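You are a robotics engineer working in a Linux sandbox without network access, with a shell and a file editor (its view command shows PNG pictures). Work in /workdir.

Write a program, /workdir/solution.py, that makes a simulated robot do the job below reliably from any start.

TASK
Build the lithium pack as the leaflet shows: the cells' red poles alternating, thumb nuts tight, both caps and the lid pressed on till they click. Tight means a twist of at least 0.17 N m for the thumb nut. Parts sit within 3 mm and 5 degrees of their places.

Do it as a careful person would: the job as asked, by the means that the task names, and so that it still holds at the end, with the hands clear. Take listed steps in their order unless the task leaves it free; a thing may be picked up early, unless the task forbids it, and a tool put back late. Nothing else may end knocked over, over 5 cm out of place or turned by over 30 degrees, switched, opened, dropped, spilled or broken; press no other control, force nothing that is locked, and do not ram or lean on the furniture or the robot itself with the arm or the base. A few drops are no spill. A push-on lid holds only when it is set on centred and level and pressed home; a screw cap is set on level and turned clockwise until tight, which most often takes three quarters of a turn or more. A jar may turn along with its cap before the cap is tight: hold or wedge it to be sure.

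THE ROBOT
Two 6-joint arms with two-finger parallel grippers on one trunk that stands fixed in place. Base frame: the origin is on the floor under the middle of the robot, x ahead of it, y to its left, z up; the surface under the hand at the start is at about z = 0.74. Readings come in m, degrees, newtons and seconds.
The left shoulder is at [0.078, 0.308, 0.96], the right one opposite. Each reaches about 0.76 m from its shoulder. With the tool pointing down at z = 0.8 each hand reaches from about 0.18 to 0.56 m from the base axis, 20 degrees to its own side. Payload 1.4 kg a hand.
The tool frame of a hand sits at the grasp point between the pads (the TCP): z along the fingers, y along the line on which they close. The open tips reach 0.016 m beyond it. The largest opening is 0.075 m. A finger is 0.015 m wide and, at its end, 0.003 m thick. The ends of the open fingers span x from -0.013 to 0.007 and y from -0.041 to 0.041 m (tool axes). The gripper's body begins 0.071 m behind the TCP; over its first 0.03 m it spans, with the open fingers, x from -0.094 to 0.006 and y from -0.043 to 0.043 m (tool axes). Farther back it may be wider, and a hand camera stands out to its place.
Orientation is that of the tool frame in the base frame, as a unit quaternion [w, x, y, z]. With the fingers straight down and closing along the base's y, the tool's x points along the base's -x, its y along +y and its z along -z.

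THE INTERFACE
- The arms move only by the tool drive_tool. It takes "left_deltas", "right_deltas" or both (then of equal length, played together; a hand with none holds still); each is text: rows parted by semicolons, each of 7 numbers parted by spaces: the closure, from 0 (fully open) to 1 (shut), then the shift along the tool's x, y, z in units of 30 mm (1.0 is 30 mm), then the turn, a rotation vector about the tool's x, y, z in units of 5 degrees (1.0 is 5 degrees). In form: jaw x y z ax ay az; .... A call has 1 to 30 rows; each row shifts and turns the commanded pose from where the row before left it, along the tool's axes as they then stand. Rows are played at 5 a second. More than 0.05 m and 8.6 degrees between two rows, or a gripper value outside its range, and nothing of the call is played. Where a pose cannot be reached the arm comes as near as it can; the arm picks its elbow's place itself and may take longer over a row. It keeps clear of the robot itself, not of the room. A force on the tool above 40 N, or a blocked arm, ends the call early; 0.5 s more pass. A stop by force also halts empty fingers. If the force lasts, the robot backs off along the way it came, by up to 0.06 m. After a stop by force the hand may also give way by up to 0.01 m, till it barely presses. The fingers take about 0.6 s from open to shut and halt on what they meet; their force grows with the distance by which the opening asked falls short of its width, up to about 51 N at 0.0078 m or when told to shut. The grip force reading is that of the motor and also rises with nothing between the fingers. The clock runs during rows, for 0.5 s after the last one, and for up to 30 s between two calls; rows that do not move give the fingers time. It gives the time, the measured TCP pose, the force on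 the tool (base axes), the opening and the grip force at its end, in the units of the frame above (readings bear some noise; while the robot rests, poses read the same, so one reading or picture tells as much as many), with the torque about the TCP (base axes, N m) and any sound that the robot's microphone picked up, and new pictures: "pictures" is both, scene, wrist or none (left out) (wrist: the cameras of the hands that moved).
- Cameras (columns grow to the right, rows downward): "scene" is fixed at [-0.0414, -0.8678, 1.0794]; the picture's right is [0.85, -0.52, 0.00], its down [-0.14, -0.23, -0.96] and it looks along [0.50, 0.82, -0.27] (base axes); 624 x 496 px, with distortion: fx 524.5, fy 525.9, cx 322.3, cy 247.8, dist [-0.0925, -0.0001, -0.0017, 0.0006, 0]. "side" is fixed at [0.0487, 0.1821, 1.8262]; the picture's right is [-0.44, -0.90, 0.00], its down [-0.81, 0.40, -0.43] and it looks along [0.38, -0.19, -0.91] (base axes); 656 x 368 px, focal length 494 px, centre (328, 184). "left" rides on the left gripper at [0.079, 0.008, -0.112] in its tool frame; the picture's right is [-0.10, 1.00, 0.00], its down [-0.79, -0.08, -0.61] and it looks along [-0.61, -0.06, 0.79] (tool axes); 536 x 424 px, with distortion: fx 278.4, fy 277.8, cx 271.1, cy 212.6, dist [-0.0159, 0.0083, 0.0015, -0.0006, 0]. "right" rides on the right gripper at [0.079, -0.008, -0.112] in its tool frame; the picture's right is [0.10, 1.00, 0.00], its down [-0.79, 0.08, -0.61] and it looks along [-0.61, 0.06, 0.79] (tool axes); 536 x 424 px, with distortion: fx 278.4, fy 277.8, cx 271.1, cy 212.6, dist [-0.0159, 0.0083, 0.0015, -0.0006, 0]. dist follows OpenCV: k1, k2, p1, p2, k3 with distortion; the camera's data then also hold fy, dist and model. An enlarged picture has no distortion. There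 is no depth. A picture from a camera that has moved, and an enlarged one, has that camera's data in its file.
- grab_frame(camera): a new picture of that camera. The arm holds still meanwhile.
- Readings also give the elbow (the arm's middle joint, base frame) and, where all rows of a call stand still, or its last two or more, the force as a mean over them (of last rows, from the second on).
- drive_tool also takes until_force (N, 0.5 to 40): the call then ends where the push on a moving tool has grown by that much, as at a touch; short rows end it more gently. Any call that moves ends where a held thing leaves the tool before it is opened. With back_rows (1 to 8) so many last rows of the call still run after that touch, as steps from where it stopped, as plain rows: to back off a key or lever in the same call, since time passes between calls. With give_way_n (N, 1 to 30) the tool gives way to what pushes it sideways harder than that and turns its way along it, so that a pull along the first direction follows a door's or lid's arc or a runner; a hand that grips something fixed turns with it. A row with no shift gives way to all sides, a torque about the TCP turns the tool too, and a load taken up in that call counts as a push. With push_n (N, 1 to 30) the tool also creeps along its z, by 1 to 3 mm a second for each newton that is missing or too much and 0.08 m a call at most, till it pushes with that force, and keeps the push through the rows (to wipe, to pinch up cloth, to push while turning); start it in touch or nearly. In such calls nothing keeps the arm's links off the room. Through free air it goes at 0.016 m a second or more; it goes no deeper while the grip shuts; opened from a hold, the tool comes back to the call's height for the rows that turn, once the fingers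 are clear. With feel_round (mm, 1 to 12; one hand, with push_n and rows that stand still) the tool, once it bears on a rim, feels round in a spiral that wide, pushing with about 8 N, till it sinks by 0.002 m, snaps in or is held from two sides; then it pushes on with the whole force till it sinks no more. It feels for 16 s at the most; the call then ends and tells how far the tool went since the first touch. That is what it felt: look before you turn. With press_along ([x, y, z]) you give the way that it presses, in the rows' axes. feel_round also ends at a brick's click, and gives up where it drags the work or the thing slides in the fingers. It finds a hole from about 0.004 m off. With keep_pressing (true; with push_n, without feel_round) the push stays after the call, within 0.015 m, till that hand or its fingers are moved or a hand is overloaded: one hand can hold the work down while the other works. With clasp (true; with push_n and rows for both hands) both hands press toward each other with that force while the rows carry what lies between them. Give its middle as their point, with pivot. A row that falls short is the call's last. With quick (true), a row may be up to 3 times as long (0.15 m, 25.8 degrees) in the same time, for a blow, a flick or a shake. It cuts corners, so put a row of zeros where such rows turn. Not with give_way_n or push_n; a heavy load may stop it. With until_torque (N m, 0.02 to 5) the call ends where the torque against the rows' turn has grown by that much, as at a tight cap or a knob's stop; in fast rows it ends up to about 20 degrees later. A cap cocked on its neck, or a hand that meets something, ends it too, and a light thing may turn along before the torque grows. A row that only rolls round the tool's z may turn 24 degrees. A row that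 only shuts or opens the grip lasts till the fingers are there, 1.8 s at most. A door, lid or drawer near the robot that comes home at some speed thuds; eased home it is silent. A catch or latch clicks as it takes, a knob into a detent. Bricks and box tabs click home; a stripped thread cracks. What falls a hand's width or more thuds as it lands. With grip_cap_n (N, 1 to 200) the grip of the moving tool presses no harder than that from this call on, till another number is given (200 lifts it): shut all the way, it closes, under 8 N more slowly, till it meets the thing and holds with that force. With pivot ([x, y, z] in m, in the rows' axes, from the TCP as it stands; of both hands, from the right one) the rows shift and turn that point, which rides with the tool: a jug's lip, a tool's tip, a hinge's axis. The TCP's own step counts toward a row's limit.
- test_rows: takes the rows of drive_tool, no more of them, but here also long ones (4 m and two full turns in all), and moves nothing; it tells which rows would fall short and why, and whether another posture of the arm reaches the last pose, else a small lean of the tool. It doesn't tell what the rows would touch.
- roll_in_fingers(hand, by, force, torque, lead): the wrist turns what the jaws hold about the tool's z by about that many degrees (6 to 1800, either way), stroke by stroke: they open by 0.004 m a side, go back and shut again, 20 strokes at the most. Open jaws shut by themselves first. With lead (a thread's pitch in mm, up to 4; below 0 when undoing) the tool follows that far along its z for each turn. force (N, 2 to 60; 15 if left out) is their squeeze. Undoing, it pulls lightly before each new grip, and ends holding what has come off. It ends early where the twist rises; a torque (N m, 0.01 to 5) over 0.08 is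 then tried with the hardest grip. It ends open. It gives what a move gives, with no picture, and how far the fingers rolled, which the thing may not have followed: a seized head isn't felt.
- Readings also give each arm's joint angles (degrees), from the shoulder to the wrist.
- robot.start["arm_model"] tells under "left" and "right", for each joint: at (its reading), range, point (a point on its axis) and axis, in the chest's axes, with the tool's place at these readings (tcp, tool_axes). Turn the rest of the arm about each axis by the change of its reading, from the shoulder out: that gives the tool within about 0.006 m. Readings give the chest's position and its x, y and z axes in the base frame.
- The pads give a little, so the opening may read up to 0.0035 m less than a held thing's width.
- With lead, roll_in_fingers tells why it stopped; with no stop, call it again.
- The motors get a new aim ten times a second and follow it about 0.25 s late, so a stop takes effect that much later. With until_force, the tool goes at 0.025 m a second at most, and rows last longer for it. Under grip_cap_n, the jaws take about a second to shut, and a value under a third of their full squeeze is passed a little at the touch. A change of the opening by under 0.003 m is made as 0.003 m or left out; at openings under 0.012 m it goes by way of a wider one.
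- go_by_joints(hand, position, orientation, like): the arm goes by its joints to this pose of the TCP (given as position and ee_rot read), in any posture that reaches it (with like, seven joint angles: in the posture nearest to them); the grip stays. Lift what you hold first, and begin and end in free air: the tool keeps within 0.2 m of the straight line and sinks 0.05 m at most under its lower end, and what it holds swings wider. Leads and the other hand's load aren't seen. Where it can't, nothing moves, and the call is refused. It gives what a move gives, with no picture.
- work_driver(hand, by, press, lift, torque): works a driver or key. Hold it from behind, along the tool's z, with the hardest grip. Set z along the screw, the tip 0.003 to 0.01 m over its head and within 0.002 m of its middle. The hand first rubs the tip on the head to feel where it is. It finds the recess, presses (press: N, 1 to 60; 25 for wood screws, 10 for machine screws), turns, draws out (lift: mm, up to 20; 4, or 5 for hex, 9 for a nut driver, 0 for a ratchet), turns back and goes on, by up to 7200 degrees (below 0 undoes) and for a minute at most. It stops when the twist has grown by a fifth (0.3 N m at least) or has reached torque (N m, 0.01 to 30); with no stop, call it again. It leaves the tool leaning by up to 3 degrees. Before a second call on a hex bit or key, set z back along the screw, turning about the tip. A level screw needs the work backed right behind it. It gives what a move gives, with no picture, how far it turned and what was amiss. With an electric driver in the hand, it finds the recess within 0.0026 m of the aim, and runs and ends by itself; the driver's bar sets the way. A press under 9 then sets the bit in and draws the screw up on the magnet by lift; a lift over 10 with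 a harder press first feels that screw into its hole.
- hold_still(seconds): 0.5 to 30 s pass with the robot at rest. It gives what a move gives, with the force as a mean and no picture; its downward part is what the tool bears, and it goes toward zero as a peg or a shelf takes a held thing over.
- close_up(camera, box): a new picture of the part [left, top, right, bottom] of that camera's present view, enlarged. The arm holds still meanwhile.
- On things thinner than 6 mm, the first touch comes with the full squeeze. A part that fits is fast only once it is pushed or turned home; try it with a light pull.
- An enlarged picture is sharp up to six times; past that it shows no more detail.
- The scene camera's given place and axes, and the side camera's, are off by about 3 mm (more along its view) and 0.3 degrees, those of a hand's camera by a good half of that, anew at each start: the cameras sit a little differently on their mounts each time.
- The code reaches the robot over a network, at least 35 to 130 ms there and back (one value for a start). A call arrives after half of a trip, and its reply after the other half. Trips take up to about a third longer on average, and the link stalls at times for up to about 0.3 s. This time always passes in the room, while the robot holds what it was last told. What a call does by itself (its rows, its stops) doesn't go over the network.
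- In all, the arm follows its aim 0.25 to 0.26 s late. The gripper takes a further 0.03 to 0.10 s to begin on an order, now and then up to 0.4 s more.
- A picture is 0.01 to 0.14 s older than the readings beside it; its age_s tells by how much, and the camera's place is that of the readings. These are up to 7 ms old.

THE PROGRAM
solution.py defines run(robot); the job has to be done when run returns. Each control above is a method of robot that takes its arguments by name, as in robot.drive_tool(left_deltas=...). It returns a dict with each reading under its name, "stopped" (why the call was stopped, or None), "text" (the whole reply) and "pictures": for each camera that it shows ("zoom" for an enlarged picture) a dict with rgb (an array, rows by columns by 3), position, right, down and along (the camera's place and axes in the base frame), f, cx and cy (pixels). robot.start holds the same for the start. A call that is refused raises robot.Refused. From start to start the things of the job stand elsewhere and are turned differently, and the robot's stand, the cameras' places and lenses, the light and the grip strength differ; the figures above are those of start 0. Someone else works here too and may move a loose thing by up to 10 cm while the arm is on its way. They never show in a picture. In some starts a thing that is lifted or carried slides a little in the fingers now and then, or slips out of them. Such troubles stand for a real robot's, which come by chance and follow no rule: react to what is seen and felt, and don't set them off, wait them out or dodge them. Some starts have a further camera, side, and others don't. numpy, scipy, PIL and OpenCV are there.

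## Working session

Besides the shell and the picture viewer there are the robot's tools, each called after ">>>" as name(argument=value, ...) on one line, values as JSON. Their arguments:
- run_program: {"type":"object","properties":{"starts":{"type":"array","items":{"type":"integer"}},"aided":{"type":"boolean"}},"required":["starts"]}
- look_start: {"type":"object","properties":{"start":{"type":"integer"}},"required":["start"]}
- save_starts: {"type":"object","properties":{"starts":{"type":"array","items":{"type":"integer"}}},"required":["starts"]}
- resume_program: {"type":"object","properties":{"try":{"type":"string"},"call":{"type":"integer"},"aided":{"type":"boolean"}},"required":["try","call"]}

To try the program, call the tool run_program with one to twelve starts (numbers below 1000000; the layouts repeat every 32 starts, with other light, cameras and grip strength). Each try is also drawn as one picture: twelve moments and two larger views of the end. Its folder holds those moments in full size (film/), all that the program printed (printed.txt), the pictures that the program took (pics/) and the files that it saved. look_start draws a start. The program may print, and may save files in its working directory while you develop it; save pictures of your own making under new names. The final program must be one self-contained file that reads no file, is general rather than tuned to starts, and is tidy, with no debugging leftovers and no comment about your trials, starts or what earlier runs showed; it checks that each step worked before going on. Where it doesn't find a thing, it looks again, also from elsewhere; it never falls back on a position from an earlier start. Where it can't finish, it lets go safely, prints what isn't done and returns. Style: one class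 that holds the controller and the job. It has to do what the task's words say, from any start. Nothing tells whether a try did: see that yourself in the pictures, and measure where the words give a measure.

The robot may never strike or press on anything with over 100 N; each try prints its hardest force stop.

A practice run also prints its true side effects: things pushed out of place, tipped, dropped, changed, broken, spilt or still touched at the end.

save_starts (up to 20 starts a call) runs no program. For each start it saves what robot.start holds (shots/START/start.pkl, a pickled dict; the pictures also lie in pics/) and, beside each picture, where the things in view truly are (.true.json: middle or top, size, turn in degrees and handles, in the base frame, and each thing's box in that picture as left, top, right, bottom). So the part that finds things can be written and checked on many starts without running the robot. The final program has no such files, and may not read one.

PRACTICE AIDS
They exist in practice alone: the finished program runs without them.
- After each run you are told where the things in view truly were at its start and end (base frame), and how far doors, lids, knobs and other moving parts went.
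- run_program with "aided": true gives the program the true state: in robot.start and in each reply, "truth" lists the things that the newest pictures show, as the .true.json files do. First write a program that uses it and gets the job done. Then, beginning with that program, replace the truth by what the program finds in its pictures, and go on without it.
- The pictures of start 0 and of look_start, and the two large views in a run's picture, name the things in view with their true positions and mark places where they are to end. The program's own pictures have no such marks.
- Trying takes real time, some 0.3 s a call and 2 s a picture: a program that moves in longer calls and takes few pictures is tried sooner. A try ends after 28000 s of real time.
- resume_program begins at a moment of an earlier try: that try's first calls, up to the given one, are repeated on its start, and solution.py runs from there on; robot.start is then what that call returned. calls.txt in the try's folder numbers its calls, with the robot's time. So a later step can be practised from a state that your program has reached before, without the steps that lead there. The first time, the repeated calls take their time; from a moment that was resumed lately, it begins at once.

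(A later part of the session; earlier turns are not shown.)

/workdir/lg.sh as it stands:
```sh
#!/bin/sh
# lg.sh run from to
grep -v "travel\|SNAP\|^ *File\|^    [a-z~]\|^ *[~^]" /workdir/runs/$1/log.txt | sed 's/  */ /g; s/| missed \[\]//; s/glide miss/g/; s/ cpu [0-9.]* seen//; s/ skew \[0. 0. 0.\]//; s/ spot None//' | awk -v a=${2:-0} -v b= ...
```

```bash
cd /workdir; cat src/60_class.py
```

```text
# ---------------------------------------------------------------- the controller and the job

ON_TABLE = scatter(0, 0, 0.25, 0.1, 0.1, 0)
OFFSETS, PLAY, SAG, STAND, MOUNT = (slice(k, k + 6) for k in range(0, 30, 6))
ARM_ERRORS = np.r_[np.array([0.3, 0.5, 0.35, 4, 1.3, 3.2, 0.06, 0.08, 0.05, 0.08, 0.08, 0.1, 0, 0.02, 0.05, 0.08, 0.17, 0]) * DEG,
                   np.sqrt(np.diag(scatter(20, 6, 4, 0.17, 0.55, 0.28))), np.sqrt(np.diag(scatter(1.3, 1.3, 2.2, 0.2, 0.2, 0.2)))]
USUAL_SAG, USUAL_STAND = np.array([[0, 0.08, 0.07, 0.7, 1.06, 0], [0, 0, 0, 0, -0.88, 0]]) * DEG
BACKLASH = np.array([0.12, 0, 0, 0, 0.05, 0.02]) * DEG
# Viewpoints of the left hand (x, y, z, yaw, outward tilt); the right hand's are mirrored.
VIEWPOINTS = [(0.25, 0.10, 1.00, -10, -8), (0.33, 0.11, 1.00, -20, 14), (0.34, 0.27, 0.98, -100, 0), (0.38, 0.38, 1.00, 10, 16),
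              (0.33, 0.27, 0.98, 80, 0), (0.25, 0.42, 1.00, 25, -8)]
PARKED = (0.20, 0.50, 1.00, 50, 0)
by_cost = attrgetter("cost")


class PackBuilder:
    def __init__(self, robot):
        self.robot = robot
        self.shapes = {kind: assemble(solids) for kind, solids in SOLIDS.items()}
        self.skins = {kind: skin(solids) for kind, solids in SOLIDS.items()}
        self.hands = [self.new_hand(name, number) for number, name in enumerate(("left", "right"))]
        kinds = [kind for kind, count in STOCK.items() for _ in range(count)]
        self.things = [Record(name=f"{kind} {k}", kind=kind, parent=None, pose=np.eye(4), known=False, lost=False, trace=None, misses=0,
                              columns=slice(60 + 6 * k, 66 + 6 * k)) for k, kind in enumerate(kinds)]
        self.case, self.rack = self.things[:2]
        self.body = Record(name="body", kind="body", parent=None, pose=np.eye(4))
        self.covariance = np.zeros((60 + 6 * len(kinds),) * 2)
        self.seats = [Record(name=f"{kind} at ({x}, {y})", kind=kind, pose=planar(x * MM, y * MM, z * MM, yaw * DEG),
                             part=None, fast=False, done=False) for kind, x, y, z, yaw in LEAFLET]
        self.table, self.clicked, self.tried, self.dice = None, False, [], np.random.default_rng(0)
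        self.doubt_arms()

    def new_hand(self, name, number):
        start = self.robot.start
        points = np.array(start["arm_model"][name]["point"]) + start["chest position"]
        hand = Record(name=name, side=1 - 2 * number, base=np.r_[points[0, :2], points[1, 2]], parent=None, held=None,
                      columns=slice(30 * number, 30 * number + 30), errors=np.zeros(30), lash=np.zeros(6), trim=np.zeros(6), weight=0.0,
                      aim=self.reading(start, name), opening=start[name + "_opening"], jaw=0.0, white=None,
                      posture=start[name + "_joint angles"], adrift=False)
        hand.mount = inv(hand.aim) @ self.picture_pose(start["pictures"][name])
        hand.joints = hand.wanted = joints_for(hand.base, hand.aim)
        return hand

    @staticmethod
    def reading(reply, name):
        return rigid(reply[name + "_position"], Rotation.from_quat(np.roll(reply[name + "_ee_rot"], -1)).as_rotvec())

    @staticmethod
    def picture_pose(picture):
        axes = np.c_[picture["right"], picture["down"], picture["along"]]
        return rigid(picture["position"], Rotation.from_matrix(axes).as_rotvec())

    def of_kind(self, kind):
        return [thing for thing in self.things if thing.kind == kind]

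    # ------------------------------------------------------------ the filter

    def doubt_arms(self):
        """Starts the arms' errors afresh: large in each joint, but small at the tool in a usual pose."""
        self.covariance[:] = 0
        for hand in self.hands:
            hand.errors[:] = 0
            hand.errors[SAG], hand.errors[STAND] = USUAL_SAG, USUAL_STAND
            self.covariance[hand.columns, hand.columns] = np.diag(ARM_ERRORS**2)
            now, hand.joints = hand.joints, joints_for(hand.base, rigid(hand.base + [0.32, 0, -0.1]) @ DOWN)
            self.refresh(hand)
            rows = (adjoint(inv(hand.pose)) @ hand.jacobian)[:3]
            shared = self.covariance @ rows.T
            self.covariance -= shared @ solve(rows @ shared + np.eye(3) * (2 * MM)**2, shared.T)
            self.joints_now(hand, now)

    def loads(self, hand, joints):
        """The torques on the joints from the arm itself, and from what the hand bears."""
        frames = chain(hand.base, joints)
        middle = apply(hand.held.pose, np.array([[0, 0, 0.05]])) if hand.held else np.zeros((1, 3))
        return own_torques(frames), torques(frames, apply(frames[..., 6, :, :], middle)[..., 0, :], hand.weight)

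    def bend(self, hand, joints):
        """By how much the true joint angles exceed their readings."""
        return hand.errors[OFFSETS] + hand.errors[PLAY] + hand.lash + hand.errors[SAG] * sum(self.loads(hand, joints))

    @staticmethod
    def stand(hand):
        return rigid(hand.base) @ motion(hand.errors[STAND]) @ rigid(-hand.base)

    def refresh(self, hand):
        """Works out the true tool and camera poses, and how they depend on the arm's errors."""
        frames = self.stand(hand) @ chain(hand.base, hand.joints + self.bend(hand, hand.joints))
        hand.pose, hand.camera = frames[6], frames[6] @ hand.mount @ motion(hand.errors[MOUNT])
        axes = (frames[:6, :3, :3] @ AXES[..., None])[..., 0]
        screws = np.c_[np.cross(frames[:6, :3, 3], axes), axes].T
        hand.jacobian = np.zeros((6, len(self.covariance)))
        hand.jacobian[:, hand.columns][:, :24] = np.c_[screws, screws, screws * sum(self.loads(hand, hand.joints)),
                                                       adjoint(rigid(hand.base))]

    def joints_now(self, hand, joints):
        """Takes in new joint readings; the play in the joints is the less known the more they moved."""
        moved = abs(joints - hand.joints)
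        kept = np.exp(-moved.sum() / 0.6 - moved / (1.0 * DEG))
        columns = np.arange(len(self.covariance))[hand.columns][PLAY]
        hand.errors[PLAY] *= kept
        self.covariance[columns] *= kept[:, None]
        self.covariance[:, columns] *= kept
        self.covariance[columns, columns] += (1 - kept**2) * ARM_ERRORS[PLAY]**2
        hand.lash = np.clip(hand.lash + hand.joints - joints, -BACKLASH, BACKLASH)
        hand.joints = joints
        self.refresh(hand)

    def world(self, thing):
        return self.world(thing.parent) @ thing.pose if thing.parent else thing.pose

    def jacobian(self, thing):
        """How a thing's place in the world depends on the filter's state."""
        if hasattr(thing, "jacobian"):
            return thing.jacobian
        rows = self.jacobian(thing.parent).copy() if thing.parent else np.zeros((6, len(self.covariance)))
        if thing.columns:
            rows[:, thing.columns] = adjoint(self.world(thing))
        return rows

    def attach(self, thing, parent, pose, spread):
        """Gives a thing a new parent (the table, a hand, the rack or the case) and pose on it."""
        thing.parent, thing.pose, thing.known, thing.misses = parent, pose, True, 0
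        self.covariance[thing.columns] = self.covariance[:, thing.columns] = 0
        self.loosen(thing, spread)

    def hand_over(self, thing, parent, ideal, kept, spread, frame=np.eye(4)):
        """Passes a thing to a new parent.  Seen at a frame on it, only the kept parts of its offset from an ideal pose remain."""
        place = self.world(thing) @ frame
        offset = twist(inv((self.world(parent) if parent else np.eye(4)) @ ideal @ frame) @ place) * kept
        change = np.eye(len(self.covariance))
        change[thing.columns] = (adjoint(frame) @ np.diag(kept) @ adjoint(inv(place))
                                 @ (self.jacobian(thing) - (self.jacobian(parent) if parent else 0)))
        self.covariance = change @ self.covariance @ change.T
        thing.parent, thing.pose = parent, ideal @ frame @ motion(offset) @ inv(frame)
        self.loosen(thing, adjoint(frame) @ spread @ adjoint(frame).T)

    def loosen(self, thing, spread):
        free = np.r_[np.ones(5), thing.kind not in ROUND]
        self.covariance[thing.columns, thing.columns] += spread * np.outer(free, free)

    def foresee(self, hand, thing):
        """A thing's pose in the camera, with its dependence on the state."""
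        rows = self.jacobian(thing) - hand.jacobian
        rows[:, hand.columns][:, MOUNT] -= adjoint(hand.camera)
        return inv(hand.camera) @ self.world(thing), adjoint(inv(self.world(thing))) @ rows

    def correct(self, rows, fit):
        """Updates the whole state by one thing's fit."""
        shared = self.covariance @ rows.T
        gain = shared @ inv(np.eye(6) + fit.information @ rows @ shared)
        change = gain @ fit.pull
        self.covariance -= gain @ fit.information @ shared.T
        self.covariance = (self.covariance + self.covariance.T) / 2
        for thing in self.things:
            thing.pose = thing.pose @ motion(change[thing.columns])
        for hand in self.hands:
            hand.errors += change[hand.columns]
            self.refresh(hand)

    # ------------------------------------------------------------ seeing

    def take_picture(self, hand, box=None):
        if box is None:
            picture = self.robot.grab_frame(camera=hand.name)["pictures"][hand.name]
        else:
            picture = self.robot.close_up(camera=hand.name, box=[int(v) for v in box])["pictures"]["zoom"]
        return self.develop(hand, picture)

    def develop(self, hand, picture):
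        rgb, lens = picture["rgb"], np.array([picture["f"], picture.get("fy", picture["f"]), picture["cx"] - 0.5, picture["cy"] - 0.5])
        if "dist" in picture:
            matrix = np.array([[lens[0], 0, lens[2]], [0, lens[1], lens[3]], [0, 0, 1]])
            rgb = cv2.undistort(rgb, matrix, np.array(picture["dist"], float))
        return Record(hand=hand, lens=lens, rgb=rgb.astype(np.float32), raw=rgb, opening=hand.opening, seen=[],
                      whole=(np.zeros(2, int), np.array(rgb.shape[1::-1])),
                      joints=joints_for(hand.base, self.picture_pose(picture) @ inv(hand.mount)))

    def prepare(self, view):
        """Sorts a picture's colours and masks out the gripper."""
        hand = view.hand
        self.joints_now(hand, view.joints)
        view.shades = shades(view.raw, hand.white)
        view.gripper = assemble(gripper_solids(view.opening))
        items = [(view.gripper, inv(hand.camera) @ hand.pose)] + self.items(view, [hand.held] if hand.held else [])
        view.blocked = self.widen(render(view.lens, view.whole, items).owner == 0, 3 + view.lens[0] / 280)

    @staticmethod
    def widen(mask, pixels):
        return cv2.dilate(mask.astype(np.uint8), np.ones((2 * int(pixels) + 1,) * 2, np.uint8)) > 0

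    def items(self, view, things):
        return [(self.shapes[thing.kind], inv(view.hand.camera) @ self.world(thing)) for thing in things]

    def others(self, thing=None):
        """The known things but for this one and what rides on it."""
        return [t for t in self.things if t.known and t is not thing and (thing is None or t.parent is not thing)]

    def riders(self, thing):
        return [t for t in self.things if t.parent is thing]

    def surface(self, thing, company):
        """The skin of a thing together with that of others, in its axes."""
        parts = [self.skins[thing.kind]]
        for other in company:
            points, pose = self.skins[other.kind], inv(self.world(thing)) @ self.world(other)
            parts.append(np.c_[apply(pose, points[:, :3]), points[:, 3:6] @ pose[:3, :3].T, points[:, 6:]])
        return np.vstack(parts)

    def marks(self, view, thing, pose, reach):
        """The outline of a thing at a pose, as far as nothing hides it."""
        if thing.kind == "fingers":
            shape, around, blocked = view.gripper, [], np.zeros_like(view.blocked)
            blocked[int(view.lens[3]) + 25:] = True
        else:
            shape, blocked = self.shapes[thing.kind], view.blocked
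            around = [(self.shapes[t.kind], pose @ t.pose) for t in self.riders(thing)] + self.items(view, self.others(thing) + [self.body])
        pixels = project(view.lens, apply(pose, shape.corners))
        low, high = np.clip([pixels.min(0) - 7 - reach, pixels.max(0) + 8 + reach], 1, view.whole[1] - 1).astype(int)
        if (high - low).min() < 12:
            return None
        scene = render(view.lens, (low, high), [(shape, pose)] + around, 2 if view.lens[0] < 500 else 1)
        marks = outline(view, shape, pose, scene, blocked, reach)
        marks.pose = pose
        return marks if marks.sharp.sum() >= 6 else None

    def align(self, view, thing, guess, spread, step, reach):
        """Fits a thing's edges to the picture, starting a small motion away from its guessed pose."""
        marks, size = None, np.diag([1, 1, 1] + [0.7 * norm(np.ptp(self.shapes.get(thing.kind, view.gripper).corners, axis=0))] * 3)
        for reach in [r for r in (16, 10, 6) if r < 1.3 * reach] + [4, 3]:
            pose = guess @ motion(step)
            if marks is None or norm(size @ twist(inv(marks.pose) @ pose)) * view.lens[0] > 2.5 * pose[2, 3] or reach == 4 < marks.reach / 2:
                marks = self.marks(view, thing, pose, reach)
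                if marks is None:
                    return None
                marks.reach = reach
            target, found = find_edges(view, marks, pose, reach)
            for _ in range(3):
                pose = guess @ motion(step)
                seen = apply(pose, marks.points)
                error = target - (project(view.lens, seen) * marks.normals).sum(1)
                slope = marks.normals * view.lens[:2] / seen[:, 2:]
                slope = np.c_[slope, -(slope * seen[:, :2]).sum(1) / seen[:, 2]] @ pose[:3, :3]
                slope = np.c_[slope, np.cross(marks.points, slope)]
                weight = found / (1 + (error * 5 / reach)**2) / (reach / 6)**2 * min(1, 16 / max(found.sum(), 1))
                information = slope.T @ (slope * weight[:, None])
                pull = information @ step + slope.T @ (weight * error)
                step = spread @ solve(np.eye(6) + information @ spread, pull)
        blur = inv(np.eye(6) + information @ scatter(0.1, 0.1, 0.15, 0.15, 0.15, 0.1))
        close = found & (abs(error) < 0.9 + 0.2 * MM * view.lens[0] / seen[:, 2])
        telling = np.square(slope[:, :3] / norm(slope[:, :3], axis=1)[:, None]) * marks.sharp[:, None]
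        return Record(pose=guess @ motion(step), information=blur @ information, pull=blur @ pull, count=marks.sharp.sum(),
                      quality=close[marks.sharp].mean(), weakest=((close @ telling + 1) / (telling.sum(0) + 1)).min())

    def hidden(self, view, thing, in_front, paints=range(len(PAINTS))):
        """The pixels that the gripper and the other things' paints take up (all of them, or just those before the thing)."""
        others = self.others(thing) + [self.body]
        first = [thing] + self.riders(thing) if in_front else []
        scene = render(view.lens, view.whole, self.items(view, first + others), 0.5)
        taken = self.widen((scene.owner >= len(first)) & np.isin(scene.paint, paints), 1).repeat(2, 0).repeat(2, 1)
        return view.blocked | taken[:view.whole[1][1], :view.whole[1][0]]

    def track(self, view, thing):
        """Looks for a known thing where it should be, then round about.  True if seen, None if out of view."""
        guess, rows = self.foresee(view.hand, thing)
        spread, points = rows @ self.covariance @ rows.T, self.surface(thing, self.riders(thing))
        _, covered, whole = agreement(view, points, guess, view.blocked)
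        if covered < 0.15 * whole or covered < 60 or guess[2, 3] > 0.7:
            return None
        slack = (scatter(5, 5, 5, 5, 5, 5) if thing.parent in self.hands else
                 scatter(2, 2, 3, 2, 2, 3) if thing.parent else own_axes(thing.pose, scatter(7, 7, 0, 0, 0, 7)))
        slack[5, 5] *= thing.kind not in ROUND
        rim = norm(points[:, :2], axis=1).max()
        best = Record(merit=0.36)
        for added, doubt in ((0 * slack, 0), (slack, 0.12), (9 * slack, 0.2))[:2 + (thing.parent in self.hands)]:
            wide, step = 3 * spread + 0.015 * slack + added, np.zeros(6)
            reach = 2 * np.sqrt(np.diag(wide) @ np.repeat([1, rim**2], 3) / 2) * view.lens[0] / guess[2, 3]
            if reach > 12:
                hidden = self.hidden(view, thing, True)
                step = best_step(lambda steps: agreement(view, points, guess @ motion(steps), hidden)[0], wide)
            fit = self.align(view, thing, guess, wide, step, min(reach, 9))
            if fit and fit.count >= 10:
                best = max(best, Record(merit=min(fit.weakest, fit.quality - 0.09) - doubt, fit=fit, added=added), key=attrgetter("merit"))
            elif not doubt:
                return None
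            if best.merit > 0.5:
                break
        if hasattr(best, "fit"):
            surprise = solve(np.eye(6) + best.fit.information @ spread, best.fit.pull)
            if surprise @ spread @ surprise > 30:
                self.loosen(thing, np.maximum(slack, best.added))
            self.correct(rows, best.fit)
            thing.misses = 0
            view.seen.append(thing)
            return True
        _, covered, whole = agreement(view, points, guess, self.hidden(view, thing, True))
        return False if covered > 0.5 * whole and guess[2, 3] < 0.5 else None

    def register(self, view):
        """Where the camera's place is in doubt, finds it roughly by all that stands on the table."""
        sights = [(agreement(view, self.skins[t.kind], self.foresee(view.hand, t)[0], view.blocked)[1], t)
                  for t in self.others() if t.parent not in self.hands]
        sights = [t for covered, t in sorted(sights, key=lambda sight: -sight[0]) if covered > 50]
        if len(sights) > 1:
            guess, rows = self.foresee(view.hand, sights[0])
            spread, points = rows @ self.covariance @ rows.T, self.surface(sights[0], sights[1:])
            if np.trace(spread[:3, :3]) > (5 * MM)**2:
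                step = best_step(lambda steps: agreement(view, points, guess @ motion(steps), view.blocked)[0], 2 * spread, 700)
                information = inv(scatter(4, 4, 4, 1.5, 1.5, 1.5))
                self.correct(rows, Record(information=information, pull=information @ step))

    def track_fingers(self, view):
        """The open fingers show how the camera sits on the hand."""
        fingers = Record(name="fingers", kind="fingers", parent=view.hand, pose=np.eye(4), columns=None)
        guess, rows = self.foresee(view.hand, fingers)
        fit = self.align(view, fingers, guess, 3 * rows @ self.covariance @ rows.T, np.zeros(6), 9)
        if fit and fit.quality > 0.5:
            blur = inv(np.eye(6) + fit.information @ scatter(0.8, 0.8, 0.8, 1, 1, 1))
            self.correct(rows, Record(information=blur @ fit.information, pull=blur @ fit.pull))

    def discover(self, view, thing, farthest=0.82):
        """Searches the picture's unexplained part for a thing whose place is not known."""
        paint, sign, radius = (LOST_SIGNS if thing.lost else SIGNS)[thing.kind]
        paint, pitch, last = PAINTS.index(paint), max(4, radius / 5) * MM, thing.pose
        spots = np.stack(np.meshgrid(np.arange(0.13, farthest, pitch), np.arange(-0.72, 0.72, pitch), TABLE + sign[2] * MM), -1)[:, :, 0]
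        hidden = self.hidden(view, thing, False, [paint] if thing.lost else range(len(PAINTS)))
        seen = apply(inv(view.hand.camera), spots)
        shade, inside = pick(np.where(hidden, -1, view.shades), project(view.lens, seen))
        near = np.any([norm(spots[..., :2] - hand.base[:2], axis=2) < 0.71 for hand in self.hands], 0) & (norm(seen, axis=2) < 0.62)
        likeness = LIKENESS[shade, paint] * (inside & (shade >= 0) & near)
        patch = np.subtract(*(cv2.GaussianBlur(likeness, (0, 0), radius * MM / pitch * k) for k in (0.5, 1.6)))
        peaks = np.argwhere((patch > 0.15) & (patch == cv2.dilate(patch, np.ones((7, 7)))))
        for row, column in sorted(peaks, key=lambda peak: -patch[tuple(peak)])[:6]:
            finds = []
            for pose, spread in self.places(view, thing, spots[row, column], hidden):
                if thing in (self.case, self.rack) and np.cos(heading(pose) - heading(last)) < 0:
                    pose = pose @ planar(0, 0, 0, np.pi)
                self.attach(thing, None, pose, spread)
                if thing.kind in ("case", "cell"):
                    self.face(thing, [view])
                guess, rows = self.foresee(view.hand, thing)
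                fit = self.align(view, thing, guess, rows @ self.covariance @ rows.T, np.zeros(6), 9)
                if fit and fit.count >= 20 and fit.quality > 0.6 and self.stands_free(view, thing, fit):
                    finds.append(Record(cost=fit.count * (0.6 - fit.quality), pose=thing.pose, spread=spread, rows=rows, fit=fit))
            if finds:
                best = min(finds, key=by_cost)
                self.attach(thing, None, best.pose, best.spread)
                self.correct(best.rows, best.fit)
                for rider in self.riders(thing):
                    rider.known = True
                view.seen.append(thing)
                return True
        thing.pose, thing.known = last, False
        return False

    def places(self, view, thing, spot, hidden):
        """The poses at which a thing fills a patch seen towards a spot.  A lost part may rest in any way, also on other things."""
        _, sign, radius = (LOST_SIGNS if thing.lost else SIGNS)[thing.kind]
        eye, points = view.hand.camera[:3, 3], self.surface(thing, self.riders(thing))
        decks = [other for other in self.others(thing) if thing.lost and other.kind in DECKS]
        for rest, deck in product(GRIPS[thing.kind].rests if thing.lost else [np.eye(4)], [None] + decks):
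            middle = apply(rest, np.array([sign]) * MM)[0]
            level = self.world(deck)[2, 3] + DECKS[deck.kind] * MM if deck else TABLE
            origin, rest = rigid(eye + (spot - eye) * (eye[2] - level - middle[2]) / (eye[2] - spot[2])), rigid(-middle) @ rest
            if deck and apart(thing.kind, origin @ rest, deck.kind, self.world(deck)) > MM:
                continue
            ground = scatter(0, 0, 4, 6, 6, 0) if deck else ON_TABLE
            roam = scatter(radius / 2, radius / 2, 0, 0, 0, 120 * (thing.kind not in ROUND or abs(rest[2, 2]) < 0.5)) + ground * bool(deck)
            seen = inv(view.hand.camera) @ origin
            step = motion(best_step(lambda steps: agreement(view, points, seen @ motion(steps) @ rest, hidden)[0], roam, 900))
            merit, covered, whole = agreement(view, points, seen @ step @ rest, hidden)
            if covered > 0.6 * whole and merit > 0.15 * covered:
                for yaw in (0, np.pi)[:1 + (abs(rest[2, 2]) < 0.5)]:
                    pose = origin @ step @ planar(0, 0, 0, yaw) @ rest
                    yield pose, own_axes(pose, scatter(15, 15, 0, 0, 0, 15) + ground)

    def stands_free(self, view, thing, fit):
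        """A small part has bare table round it, which its drawing on the leaflet has not."""
        if thing.kind not in SMALL:
            return True
        middle = planar(*footprint(thing.kind, view.hand.camera @ fit.pose)[0], TABLE, np.arange(40) * 9 * DEG)
        ring = apply(inv(view.hand.camera) @ middle, np.array([[0.016, 0, 0], [0.022, 0, 0]]))
        shade, inside = pick(np.where(self.hidden(view, None, False), -1, view.shades), project(view.lens, ring))
        shade = shade[inside & (shade >= 0)]
        grounds = [0] if self.world(thing)[0, 3] > 0.53 else [0, PAINTS.index("white")]
        return fit.quality > 0.75 - 0.1 * thing.lost and (LIKENESS[shade][:, grounds].max(1).mean() > 0.65 if len(shade) > 15 else thing.lost)

    def forget(self, thing):
        """Gives up a thing's place; after the survey, a light part counts as lost and may have toppled."""
        thing.pose, thing.parent, thing.known = self.world(thing), None, False
        if not thing.lost:
            thing.trace = thing.pose[:2, 3]
        thing.lost = thing.kind in TOPPLING and self.table is not None
        for seat in self.seats:
            if seat.part is thing:
                seat.part, seat.fast, seat.done = None, False, False

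    def study(self, view, farthest=0.82):
        """Follows the known things in a picture and searches it for the missing ones."""
        self.prepare(view)
        self.register(view)
        for thing in self.things[::-1]:
            if thing.known and thing.kind in SMALL and not thing.parent and self.clearance(thing.pose[None], CORE, [thing])[0] < -0.004:
                self.forget(thing)
            if thing.known and self.track(view, thing) is False and not any(rider in view.seen for rider in self.riders(thing)):
                thing.misses += 1
                if thing.misses > 1 and not thing.parent and (thing is not self.rack or self.riders(thing)):
                    self.forget(thing)
        for kind in STOCK:
            for thing in sorted(self.of_kind(kind), key=attrgetter("lost"), reverse=True):
                if not thing.known and not thing.parent and not self.discover(view, thing, farthest):
                    break
        return view

    def look(self, hand):
        """Takes and studies a picture.  How a lost part rests is told from an enlarged one."""
        view = self.study(self.take_picture(hand))
        for thing in [thing for thing in view.seen if thing.lost]:
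            pixels, size = project(view.lens, apply(self.foresee(hand, thing)[0], self.shapes[thing.kind].corners)), view.whole[1]
            half = size * np.clip(1.2 * (np.ptp(pixels, axis=0) / size).max(), 0.12, 0.5)
            middle = np.clip(pixels.mean(0), half, size - half)
            enlarged = self.take_picture(hand, np.r_[middle - half, middle + half])
            self.forget(thing)
            self.prepare(enlarged)
            thing.lost = not self.discover(enlarged, thing)
        return view

    def face(self, thing, views):
        """Turns the model of the case or of a cell so that its red marks lie where the pictures show them."""
        marks, votes = self.skins[thing.kind][self.skins[thing.kind][:, 7] == PAINTS.index("red")], np.zeros(2)
        for view in views:
            self.prepare(view)
            both = inv(view.hand.camera) @ thing.pose @ planar(0, 0, 0, np.array([0, np.pi]))
            votes += agreement(view, marks, both, self.hidden(view, thing, True))[0]
        if votes[1] > votes[0] + 15:
            thing.pose = thing.pose @ planar(0, 0, 0, np.pi)
            self.covariance[thing.columns] *= np.tile([-1, -1, 1], 2)[:, None]
            self.covariance[:, thing.columns] *= np.tile([-1, -1, 1], 2)

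    def map_table(self, views):
        """The usable table top: from its near edge, where it gets bright, as far as things stand on it."""
        ahead = np.arange(0.12, 0.4, 0.002)
        spots = np.stack(np.meshgrid(ahead, np.linspace(-0.35, 0.35, 71), TABLE), -1)[:, :, 0]
        sums = np.zeros((2, len(ahead)))
        for view in views:
            self.prepare(view)
            light = (view.raw[..., 1] / view.hand.white[1]) * ~self.hidden(view, None, False)
            light, inside = pick(light, project(view.lens, apply(inv(view.hand.camera), spots)))
            sums += (np.minimum(light, 0.8) * inside).sum(0), (inside & (light > 0)).sum(0)
        light = np.where(sums[1] > 3, sums[0] / (sums[1] + 1e-9), 0.4)
        edge, sideways = ahead[6 + (light[6:] - light[:-6]).argmax()], [self.world(thing)[1, 3] for thing in self.others()]
        self.table = np.array([[max(edge + 0.01, 0.175), min(sideways)], [edge + 0.38, max(sideways)]])

    def survey(self):
        """Pictures the table from both hands, learns the arms' errors and finds all parts."""
        views = []
        for hand in self.hands:
            self.park(hand)
        for hand in self.hands:
            for viewpoint in VIEWPOINTS:
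                self.travel(hand, self.viewpoint(hand, *viewpoint))
                views.append(self.take_picture(hand))
            self.park(hand)
        self.make_out(views)
        return views

    def make_out(self, views):
        now = [hand.joints for hand in self.hands]
        for hand in self.hands:
            pixels = np.vstack([view.raw[:170:4, ::4].reshape(-1, 3) for view in views if view.hand is hand]).astype(float)
            pixels = pixels[pixels[:, 0] > pixels[:, 2]]
            hand.white = np.median(pixels[pixels.sum(1) > np.percentile(pixels.sum(1), 55)], 0)
        for x, spacer in zip((-0.055, 0, 0.055), self.of_kind("spacer")):
            spacer.parent, spacer.pose = self.rack, rigid((x, 0, 0.008))
        for _ in range(2):
            self.doubt_arms()
            for thing in self.things:
                thing.known &= thing.kind not in SMALL
                self.loosen(thing, scatter(0.5, 1, 0.3, 0.3, 0.7, 0.5) if thing.parent else scatter(8, 8, 0, 0, 0, 4) + ON_TABLE)
            for view in views:
                self.prepare(view)
                self.track_fingers(view)
                self.study(view, farthest=0.56)
        for view in views:
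            self.study(view)
        if self.case.known:
            self.face(self.case, views)
        self.map_table(views)
        for hand, joints in zip(self.hands, now):
            self.joints_now(hand, joints)
```

```bash
cd /workdir; for k in 32 33 34 35 36 37 38 39; do echo == $k; grep -E "DROP|RESTS|GIVEUP" runs/032_start$k/log.txt | sed 's/  */ /g' | cut -c1-130 | awk '{if($3=="RESTS"){k=$4 $5; if(k==p)next; p=k} else p=""; print}'; done
```

```text
== 32
 99 180.6 DROP spacer 9 [452.4 128.7 858.4] in case [-183.2 118.6 118.5]
 144 240.1 DROP spacer 8 [328.5 -49.3 827.3] in case [-1.8 -0.5 87.3]
 505 671.0 DROP cell 5 [482.2 -94.4 841.6] in case [ 38.7 153.7 101.8]
 724 916.6 DROP nut 13 [357.3 -26.2 887.7] in case [-26. 26.9 147.8]
 731 923.1 RESTS nut 13 [556. -26.5 764. ] axis [-0. 0. -1.]
 816 1021.8 DROP nut 14 [294.2 41.2 902.6] in case [-91.7 -38.1 162.5]
 969 1230.4 DROP nut 13 [ 425.1 -326. 829.7] in case [272. 102.7 89.9]
 976 1238.3 RESTS nut 13 [ 427. -332.2 750.8] axis [-0.8 0.6 0. ]
1122 1412.0 DROP nut 18 [ 655.6 -285.3 773. ] in case [225. 332.7 33.6]
1199 1500.3 DROP red cap 19 [310.2 25.8 906.6] in case [-76.7 -21.2 166.6]
1210 1510.4 RESTS red cap 19 [411.6 362.7 751. ] axis [ 0.2 1. -0. ]
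1333 1661.6 DROP black cap 20 [ 315.6 -152.2 907.1] in case [101.2 -11.2 167.1]
3269 3484.2 GIVEUP black cap at (75, -25) the black cap does not go in
== 33
 63 101.6 DROP spacer 8 [471.5 354.7 829.6] in case [-187.2 -229.5 89.2]
 131 180.6 DROP cell 2 [363.9 123.4 887.7] in case [-81.4 2.5 147.5]
 138 186.8 RESTS cell 2 [256.5 65.5 780. ] axis [-0. 1. 0.]
 490 765.8 RESTS cell 3 [328.8 -71.3 758. ] axis [-1. 0. -0.]
 494 773.9 GIVEUP cell at (75, 0) 
 506 796.0 DROP bar 12 [ 232.6 -385.4 838.1] in case [ 40.7 501.9 98. ]
 627 943.7 DROP nut 16 [278.6 31.2 896.1] in case [-36.9 89.6 156.1]
 708 1056.6 DROP nut 17 [367.3 -87. 841.5] in case [-115.8 214.4 101.4]
 778 1155.4 DROP nut 15 [422.2 43.4 856.6] in case [-180.8 88.9 116.7]
 848 1257.8 DROP red cap 19 [306.1 145.9 880.3] in case [-73.1 -22.6 140.4]
 855 1263.7 RESTS red cap 19 [285.3 154.2 860.4] axis [-0. -1. -0.2]
 930 1348.2 RESTS cell 3 [328.7 -71.6 758. ] axis [-1. 0. -0.]
1015 1469.2 RESTS red cap 19 [294.5 159.8 751. ] axis [0.1 1. 0. ]
1132 1614.5 GIVEUP red cap at (-75, -25) a part is missing or out of reach
1200 1700.2 DROP lid 6 [452.6 77.1 774.6] in case [-224.3 -10.8 34.6]
1420 1980.4 GIVEUP lid at (0, 0) the lid is not where it should be
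== 34
 133 201.8 DROP spacer 8 [524.3 289.3 818.9] in case [-234.9 195.4 79.3]
 219 303.4 DROP cell 3 [445. 189.7 942.1] in case [-137.7 113. 202.1]
 226 310.0 RESTS cell 3 [416.7 250.8 761.2] axis [-0.4 -0.9 -0. ]
 301 416.3 GIVEUP cell at (75, 0) 
 314 435.6 DROP bar 10 [402.7 33.8 894.2] in case [ 16. 66.2 154.1]
 375 511.8 DROP bar 11 [321.6 13.7 909.5] in case [ 33.5 -15.4 169.5]
 484 663.3 DROP nut 14 [384.9 -19.8 882.4] in case [ 69. 46.5 142.1]
 491 672.0 RESTS nut 14 [ 390.4 -135. 750.8] axis [-0.2 1. 0. ]
 551 760.3 DROP nut 15 [444.5 -4.7 850.7] in case [ 56.1 106.6 110.3]
 782 1052.5 DROP lid 6 [ 576.6 -265.6 801.7] in case [321.4 229.1 60.3]
1416 1785.2 GIVEUP lid at (0, 0) 
== 35
 76 138.2 DROP spacer 9 [392.4 74.9 925.9] in case [-80.8 38. 185.9]
 475 577.4 DROP cell 4 [451.6 64.6 919.6] in case [-80.7 98.6 179.4]
 525 653.6 DROP bar 11 [ 495.6 -106.9 894.7] in case [ 80.3 171.9 153.7]
 705 897.5 DROP bar 11 [357.3 -50.1 877.6] in case [ 48.6 25.3 137.4]
 715 914.3 RESTS bar 11 [369. -56.1 846. ] axis [ 0.2 -0. 1. ]
1053 1335.0 DROP nut 17 [475. -74. 829.7] in case [ 51. 146. 89.]
1110 1406.0 DROP red cap 19 [ 407. -111.3 946. ] in case [100.3 85.9 205.1]
1176 1481.6 DROP black cap 20 [302.5 -68.9 878.7] in case [ 76.4 -24.7 138.4]
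1183 1490.3 RESTS black cap 20 [ 283.3 -122.7 751. ] axis [-0. -1. -0.]
== 36
 39 77.8 DROP spacer 8 [448.5 198.2 876.1] in case [106. -79.1 135.7]
 102 154.5 DROP spacer 7 [467.2 251.3 821.2] in case [162.3 -78.4 80.6]
 109 160.9 RESTS spacer 7 [451.3 294. 802.5] axis [ 1. -0. 0.1]
 271 393.6 DROP bar 10 [344.3 -8.8 877.5] in case [-123.7 -50.3 137. ]
 339 481.5 DROP bar 10 [230.1 -19.6 821.6] in case [-172.3 53.4 81. ]
 465 646.3 DROP nut 14 [310.3 4.5 876.3] in case [-122.7 -14.1 135.7]
 553 776.3 DROP nut 18 [317.3 147. 897.1] in case [ 13.8 27.5 156.5]
 571 804.5 RESTS nut 18 [284.8 245.4 750.8] axis [-1. -0. 0.]
 688 969.5 DROP red cap 19 [ 338.3 -196.4 823.8] in case [-302.7 -108. 83.4]
 695 976.8 RESTS red cap 19 [ 334.1 -208.3 762. ] axis [-0. 0. -1.]
 848 1193.3 GIVEUP red cap at (-75, -25) something lies on the spot on the table
== 37
 43 83.3 DROP cell 2 [526.3 98.3 861.4] in case [158.7 48.1 121.3]
 50 90.0 RESTS cell 2 [592.6 69.5 758. ] axis [ 1. -0.1 -0. ]
 152 242.5 RESTS spacer 7 [767.2 177.8 759.5] axis [-0.3 -0.9 -0.2]
 192 281.0 RESTS spacer 8 [693.6 204.1 752.6] axis [0. 0.3 0.9]
 210 303.5 RESTS spacer 7 [705.9 189.8 794.1] axis [-0.5 0.8 -0.2]
 210 303.5 RESTS spacer 8 [681.2 210.7 784. ] axis [-0.2 -1. 0. ]
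 210 303.5 RESTS spacer 9 [759.2 185.1 764.6] axis [ 0.1 -0.9 -0.4]
 283 385.0 RESTS spacer 7 [723.4 135.2 763.6] axis [0.2 0.9 0.2]
 283 385.0 RESTS spacer 8 [670.1 270.6 793.3] axis [-0.3 -1. 0. ]
 295 403.6 DROP cell 4 [551.9 120. 843.9] in case [ 166.9 -190.9 103.9]
 352 464.6 RESTS cell 4 [534.2 238.5 758. ] axis [-0.4 0.9 -0. ]
 352 464.6 RESTS spacer 7 [739.9 194.3 776. ] axis [-0.2 -0.9 -0.2]
 352 464.6 RESTS spacer 8 [800.3 270.2 746. ] axis [ 0.3 -1. 0. ]
 352 464.6 GIVEUP spacer at (-50, 0) 
 425 552.7 RESTS spacer 7 [723.5 136. 763.1] axis [0.2 0.9 0.2]
 501 644.1 RESTS spacer 9 [650.9 187.2 748.3] axis [ 1. -0.2 0. ]
 501 644.1 GIVEUP spacer at (0, 0) 
 571 729.1 RESTS spacer 9 [694.7 186.3 800.4] axis [-0.6 0.8 -0.2]
 639 804.0 RESTS spacer 7 [754.2 198.6 759.7] axis [-0.2 -0.9 -0.2]
 639 804.0 RESTS spacer 9 [702.6 191.9 794.9] axis [-0.6 0.7 -0.2]
 642 810.3 GIVEUP spacer at (50, 0) 
 690 880.2 DROP cell 5 [402.6 -17.5 908.3] in case [ 43. -31.1 168.2]
 707 907.2 RESTS cell 5 [428. 54.6 758. ] axis [-0.3 1. -0. ]
 821 1072.7 DROP cell 5 [ 424.2 -133.3 947.2] in case [-74.5 -42. 207.2]
 828 1079.2 RESTS cell 5 [583.3 -79.8 758. ] axis [-0.4 -0.9 0. ]
 833 1089.3 RESTS cell 2 [589.7 71.6 758.1] axis [ 1. -0.1 -0. ]
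 833 1089.3 RESTS cell 5 [583.6 -80.1 758. ] axis [-0.4 -0.9 -0. ]
 844 1105.0 RESTS cell 2 [587.8 70.9 758. ] axis [ 1. -0.1 -0. ]
 844 1105.0 RESTS cell 5 [582.1 -80.8 757.9] axis [-0.4 -0.9 0. ]
 862 1125.8 GIVEUP cell at (-25, 0) 
 871 1141.7 RESTS cell 2 [587. 70. 758.] axis [ 1. -0.1 -0. ]
 871 1141.7 RESTS cell 5 [ 544.3 -174.5 758. ] axis [ 0.4 0.9 -0. ]
 876 1150.5 RESTS cell 2 [588.3 69.8 758. ] axis [ 1. -0.1 -0. ]
 876 1150.5 RESTS cell 5 [583.2 -80.7 758. ] axis [-0.4 -0.9 0. ]
 876 1150.5 GIVEUP cell at (75, 0) 
 914 1191.4 RESTS nut 16 [ 426.4 -313.4 764. ] axis [ 0. 0. -1.]
 926 1206.3 DROP nut 14 [410.4 -32.2 895.3] in case [ 27.9 -37.7 155.2]
 933 1214.2 RESTS nut 14 [497.5 48.8 750.8] axis [0.3 1. 0. ]
 981 1273.8 DROP nut 17 [350.3 -41.8 887.6] in case [ 24. 23. 147.6]
1011 1307.2 RESTS nut 17 [383.1 21.1 764.1] axis [ 0. 0. -1.]
1080 1384.4 DROP red cap 19 [ 466. -258.2 856.2] in case [-202.3 -71.9 116.2]
1087 1392.7 RESTS red cap 19 [ 462.4 -313.8 762. ] axis [-0. 0. -1.]
2997 2938.8 GIVEUP red cap at (-75, -25) the red cap does not go in
== 38
 40 74.6 DROP spacer 7 [557.8 283.3 824. ] in case [-168.6 -131.7 84.1]
 197 268.4 DROP cell 3 [392.8 494.1 841.7] in case [ 1.5 -338.5 101.2]
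 410 550.8 DROP nut 13 [471.6 122.6 892.4] in case [-86.7 30.9 151.9]
 417 560.2 RESTS nut 13 [545.2 117.3 764. ] axis [-0. 0. -1.]
 455 608.6 DROP nut 17 [459.2 129.6 958. ] in case [-74. 24.4 217.5]
 462 617.5 RESTS nut 17 [639.3 30.3 750.8] axis [-0.8 0.5 0. ]
 894 1249.6 DROP black cap 20 [312.7 180.7 876.4] in case [ 73.8 -22.8 136. ]
 901 1256.4 RESTS black cap 20 [309.9 179.1 854.8] axis [0. 0. 1.]
== 39
 76 138.8 RESTS nut 16 [ 498.2 -155.3 750.8] axis [ 1. -0.1 0. ]
 159 268.1 DROP spacer 8 [447.2 102.9 908. ] in case [-102.6 126.6 168.5]
 166 274.5 RESTS spacer 8 [466.9 185.5 790.3] axis [ 0.8 -0.5 0.3]
 248 377.3 RESTS spacer 9 [300. 2.3 784. ] axis [ 1. -0.1 0. ]
 262 404.3 RESTS spacer 8 [532.4 141.4 756.6] axis [-0.9 0.5 -0. ]
 359 548.3 GIVEUP spacer at (0, 0) things have moved round the spacer
 367 559.1 RESTS spacer 8 [531.4 413.7 748.1] axis [-0.9 -0.5 0.1]
 505 758.5 DROP spacer 8 [471.4 381.6 816.2] in case [-383.6 148.8 77.3]
 512 766.7 RESTS spacer 8 [466.6 374.3 746. ] axis [-0.2 1. -0. ]
 540 809.9 GIVEUP spacer at (50, 0) the spacer is not where it should be
 863 1100.6 DROP cell 3 [333.1 83.5 899.6] in case [-84.6 12. 159.9]
 935 1232.2 RESTS cell 3 [322.2 100.8 780. ] axis [ 1. -0.1 -0. ]
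1005 1321.8 GIVEUP cell at (-75, 0) the left hand does not line up on the cell
1006 1325.6 DROP cell 4 [330.6 -6. 873.6] in case [ 2.8 14.8 133.6]
1076 1460.6 RESTS nut 16 [ 498.4 -157.2 750.7] axis [ 1. -0.1 0. ]
1145 1568.7 RESTS spacer 9 [343.1 60. 746. ] axis [-0.1 -1. -0. ]
1414 2124.3 GIVEUP cell at (25, 0) the spot on the table is taken
1415 2133.0 DROP cell 2 [198.1 199.9 880.4] in case [-22.9 3.8 140.4]
1621 2540.0 GIVEUP cell at (-25, 0) 
1666 2630.7 RESTS cell 4 [ 346. -663.4 780. ] axis [-1. -0. -0.]
1727 2755.2 GIVEUP cell at (75, 0) 
1757 2805.9 DROP lid 6 [488.4 109.1 774.3] in case [ 56.1 383.9 34.1]
1880 2956.7 GIVEUP lid at (0, 0) something lies on the spot on the table
```

```bash
cd /workdir; ./lg.sh 032_start32 1325 1420 150 | grep -v " look \| g \[" | head -70
```

```text
1325 1653.4 line_up right black cap 20 0.0012
1330 1656.5 jaws 0.0 -> 20.5 51.3
1330 1656.5 lift right 0.026
1332 1657.7 insert [right black cap 20 tilt 0 g1 cost 0.0] black cap at (75, -25)
1333 1661.6 ! drive_tool {} None ['heard: thud']
1333 1661.6 DROP black cap 20 [ 315.6 -152.2 907.1] in case [101.2 -11.2 167.1]
1334 1663.2 TROUBLE the held thing left the tool
1334 1663.2 recover
1334 1663.2 empty right
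1335 1664.3 forget black cap 20
1335 1664.3 search 
1335 1664.3 look_at 
1336 1665.5 jaws 75.0 -> 74.9 0.0
1336 1665.5 anchor right
1340 1672.2 forget black cap 20
1340 1672.2 fill black cap at (75, -25)
1340 1672.2 take [right black cap 20 tilt -20 g0 cost 1.4]
1341 1674.4 jaws 32.0 -> 32.3 0.1
1344 1682.6 line_up right black cap 20 0.0015
1347 1685.8 line_up right black cap 20 0.0012
1349 1687.2 jaws 0.0 -> 20.2 50.7
1349 1687.2 lift right 0.026
1351 1688.4 insert [right black cap 20 tilt -20 g0 cost 1.4] black cap at (75, -25)
1354 1700.8 line_up right black cap 20 0.0006 
1379 1722.8 LANDED black cap [-0.9 5.8 12.3] tilt 2.2 RIM
1380 1722.8 line_up right black cap 20 0.0006 
1398 1739.0 LANDED black cap [-0.7 5.1 12.7] tilt 1.8 RIM
1399 1739.0 line_up right black cap 20 0.0006 
1417 1755.1 LANDED black cap [ 0.6 3.9 12.6] tilt 2.3 RIM
1418 1755.1 line_up right black cap 20 0.0006 
```

```bash
cd /workdir; ./lg.sh 032_start32 1340 1400 190 | head -70; ls runs/032_start32/ov | awk -F. '$1>=1337 && $1<=1400' | tr '\n' ' '
```

```text
1340 1672.2 forget black cap 20
1340 1672.2 look right nut18 nut14 nut13 bar12 bar11 lid6 cell5 cell4 cell3 case0 blackcap20  
1340 1672.2 fill black cap at (75, -25)
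1340 1672.2 take [right black cap 20 tilt -20 g0 cost 1.4]
1341 1674.4 jaws 32.0 -> 32.3 0.1
1344 1682.6 look right blackcap20 nut18 cell5  
1344 1682.6 line_up right black cap 20 0.0015
1345 1684.1 g [-0.3 0.6 0.6] [-0.1 0.1 0. ] F [-1.1 0.8 1.2] z 46.6
1346 1684.1 look right blackcap20 nut18 bar11 cell5  
1347 1685.8 g [1.1 0.3 1.2] [-0.1 0.1 0.1] F [-0.4 0.1 1.2] z 27.4
1347 1685.8 line_up right black cap 20 0.0012
1348 1685.8 look right blackcap20 cell5  
1349 1687.2 jaws 0.0 -> 20.2 50.7
1349 1687.2 lift right 0.026
1350 1688.4 g [-1.6 -1.3 -3.2] [0.2 0.1 0.1] F [-0.2 1. -0.7] z 23.5
1351 1688.4 look right blackcap20 nut18 bar11 cell5  in hand [-0. 0. -0.3 -0. 0. -0. ]
1351 1688.4 insert [right black cap 20 tilt -20 g0 cost 1.4] black cap at (75, -25)
1354 1700.8 look right blackcap20 redcap19 nut18 nut17 nut16 nut15 nut14 nut13 bar12 bar11 bar10 spacer9 cell5 cell4 cell3 cell2 case0  in hand [ 0.1 0.1 -0.6 -0. 0. -0. ]
1354 1700.8 line_up right black cap 20 0.0006 
1355 1702.5 g [-0.3 0.8 -0.3] [ 0. -0.2 0.2] F [0.3 0. 1.5] z 125.7
1356 1703.4 g [-0.9 -0.4 -1. ] [-0.1 -0.1 0.2] F [-0.5 0.6 0.6] z 125.1
1357 1704.2 g [ 0.4 -0.8 -1. ] [-0.1 0.2 -0.4] F [1.2 4.1 0. ] z 125.0
1358 1705.0 g [ 0.2 -1.2 -0.9] [-0.3 0.1 -0.4] F [ 0. 0.8 -1.3] z 125.1
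1359 1705.9 g [-0. -1.6 -0.2] [-0.2 0.1 0.1] F [-1.1 -0.5 -1.2] z 125.8
1360 1705.9 look right blackcap20 redcap19 nut18 nut17 nut16 nut15 nut14 nut13 bar12 bar11 bar10 spacer9 cell5 cell4 cell3 cell2 case0  in hand [ 0.2 0.1 -0.8 0. 0.1 0. ]
1361 1707.3 g [-0.4 -0.9 0.3] [-0.1 -0.1 0.3] F [-1.2 -3. -0.1] z 126.3
1362 1708.2 g [-0.3 -0.8 0.8] [ 0.2 -0.1 0.3] F [-2.8 -4.5 -1.1] z 126.8
1363 1709.0 g [-0.3 -0.7 0.8] [ 0.3 -0.2 0.2] F [-0.2 -1.3 0.1] z 126.9
1364 1709.9 g [-0.4 -1. -0.8] [-0.2 0. -0.2] F [-3.8 -3.7 -0.9] z 125.2
1365 1710.8 g [-0. 0.5 -0.4] [-0.1 0.1 -0.4] F [-0.6 -0.9 -0.1] z 125.7
1366 1710.8 look right blackcap20 redcap19 nut18 nut17 nut16 nut15 nut14 nut13 bar12 bar11 bar10 spacer9 cell5 cell4 cell3 cell2 case0  in hand [ 0.3 0.1 -0.9 0.1 0.2 0. ]
1367 1712.2 g [-0.6 0.4 -0. ] [-0.1 0.2 0. ] F [ 1. -0.1 0.8] z 126.0
1368 1713.0 g [-1.3 1.7 -0.5] [ 0.2 -0.3 -0.1] F [-0.6 1.9 -1.8] z 125.6
1369 1713.8 g [-1.7 0.2 0.5] [-0. -0.2 -0.3] F [-1.4 -4.4 -1. ] z 126.6
1370 1714.7 g [0.2 1.2 0.6] [ 0.3 -0. 0.2] F [-2. -3.5 0.7] z 126.6
1371 1715.5 g [-0. -1.2 -0. ] [-0.3 -0. 0. ] F [ 0. -1. 0.1] z 126.0
1372 1715.5 look right blackcap20 redcap19 nut18 nut17 nut16 nut15 nut14 nut13 bar12 bar11 bar10 spacer9 cell5 cell4 cell3 cell2 case0  in hand [ 0.3 0.1 -1. 0.1 0.3 0. ]
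1373 1717.0 g [ 0.3 -1.1 0.2] [-0.3 0.1 0.1] F [0.3 3.4 0.9] z 126.2
1374 1717.8 g [ 0.5 -1. -1.3] [0.1 0.1 0.2] F [0.9 2.3 0. ] z 124.8
1375 1718.6 g [-0.7 -0.6 -0.2] [-0.1 -0.3 -0. ] F [-0.4 -0.8 -1.5] z 125.9
1376 1719.5 g [-0.6 -0.6 -0.2] [-0.1 -0.3 -0. ] F [-0.7 -0.3 -0.1] z 125.9
1377 1720.3 g [0.8 0.2 0.2] [ 0.2 -0. 0.3] F [ 0.2 1.3 -1.4] z 126.2
1378 1720.3 look right blackcap20 redcap19 nut18 nut17 nut16 nut15 nut14 nut13 bar12 bar11 bar10 spacer9 cell5 cell4 cell3 cell2 case0  in hand [ 0.3 0.1 -1.2 0.1 0.3 0. ]
1379 1722.8 g [ 5.9 0.7 16.3] [1.1 1.9 0.5] F [-2.1 0.3 8.3] z 122.3
1379 1722.8 LANDED black cap [-0.9 5.8 12.3] tilt 2.2 RIM
1380 1722.8 look right blackcap20 redcap19 nut18 nut17 nut16 nut15 nut14 nut13 bar12 bar11 bar10 spacer9 cell5 cell4 cell3 cell2 case0  in hand [ 0.4 0.1 -1.3 0. 0.3 0. ]
1380 1722.8 line_up right black cap 20 0.0006 
1381 1724.6 g [ 4.2 1.6 -2.9] [ 0.8 1.3 -0.1] F [-1.1 -0.3 1.7] z 123.2
1382 1725.5 g [-0.1 1.5 -3.2] [ 0.2 -0.3 0.1] F [2.1 2. 1.3] z 122.9
1383 1726.3 g [-2. -0.3 -2.7] [-0.3 -0.6 -0.2] F [-1.7 -0.7 0.5] z 123.4
1384 1727.1 g [-2.2 -0.5 -2.5] [-0.3 -0.6 -0.3] F [-0.2 -1. 0.2] z 123.6
1385 1728.0 g [-2.4 -1.2 -2.5] [-0.8 -0.6 0.2] F [ 2. 3.3 -0.3] z 123.5
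1386 1728.0 look right blackcap20 redcap19 nut18 nut17 nut16 nut15 nut14 nut13 bar12 bar11 bar10 spacer9 cell5 cell4 cell3 cell2 case0  in hand [ 0.4 0.1 -1.4 0. 0.3 0. ]
1387 1729.5 g [-2.5 -1.3 -2. ] [-0.3 -0.7 -0. ] F [-0.2 1.6 -1. ] z 124.1
1388 1730.3 g [-2.5 -0.8 -0.5] [-0.4 -0.7 0. ] F [-0.8 -1. -1.1] z 125.5
1389 1731.2 g [-0.4 -0.4 -0.1] [-0. -0.1 0.1] F [1.4 2.4 0.2] z 126.0
1390 1731.2 look right blackcap20 redcap19 nut18 nut17 nut16 nut15 nut14 nut13 bar12 bar11 bar10 spacer9 cell5 cell4 cell3 cell2 case0  in hand [ 0.5 0.1 -1.4 0. 0.4 0. ]
1391 1732.6 g [-0.6 -0.3 -0. ] [ 0. -0.1 0.1] F [ 0.6 -0.2 -0.6] z 126.1
1392 1733.5 g [-0.5 -0.2 -0. ] [ 0.1 -0.1 -0.1] F [ 1.3 -0.2 -0.3] z 126.1
1393 1733.5 look right blackcap20 redcap19 nut18 nut17 nut16 nut15 nut14 nut13 bar12 bar11 bar10 spacer9 cell5 cell4 cell3 cell2 case0  in hand [ 0.5 0.1 -1.5 0. 0.4 0. ]
1394 1734.9 g [-1. -1.2 -1.2] [-0.1 -0.1 -0.1] F [-1.2 -2.1 -1.3] z 124.9
1395 1735.8 g [-1. -1.1 -1.1] [-0. -0.1 -0.1] F [ 0.5 -0.1 -0.9] z 125.0
1396 1736.6 g [-0.4 -0.2 0.4] [-0. -0.1 -0.1] F [ 0.1 -0.4 0.1] z 126.5
1397 1736.6 look right blackcap20 redcap19 nut18 nut17 nut16 nut15 nut14 nut13 bar12 bar11 bar10 spacer9 cell5 cell4 cell3 cell2 case0  in hand [ 0.5 0.1 -1.5 -0. 0.4 -0. ]
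1398 1739.0 g [ 5.1 0.5 16.7] [0.7 1.6 0.2] F [-1.3 -0.1 7.2] z 122.7
1398 1739.0 LANDED black cap [-0.7 5.1 12.7] tilt 1.8 RIM
1399 1739.0 look right blackcap20 redcap19 nut18 nut17 nut16 nut15 nut14 nut13 bar12 bar11 bar10 spacer9 cell5 cell4 cell3 cell2 case0  in hand [ 0.5 0.1 -1.6 -0. 0.4 -0. ]
1399 1739.0 line_up right black cap 20 0.0006 
1400 1740.8 g [ 4.6 0.7 -2.8] [ 1. 1.4 -0.1] F [0. 0.5 1.4] z 123.3
1340.jpg 1344.jpg 1346.jpg 1348.jpg 1351.jpg 1354.jpg 1360.jpg 1366.jpg 1372.jpg 1378.jpg 1380.jpg 1386.jpg 1390.jpg 1393.jpg 1397.jpg 1399.jpg 
```

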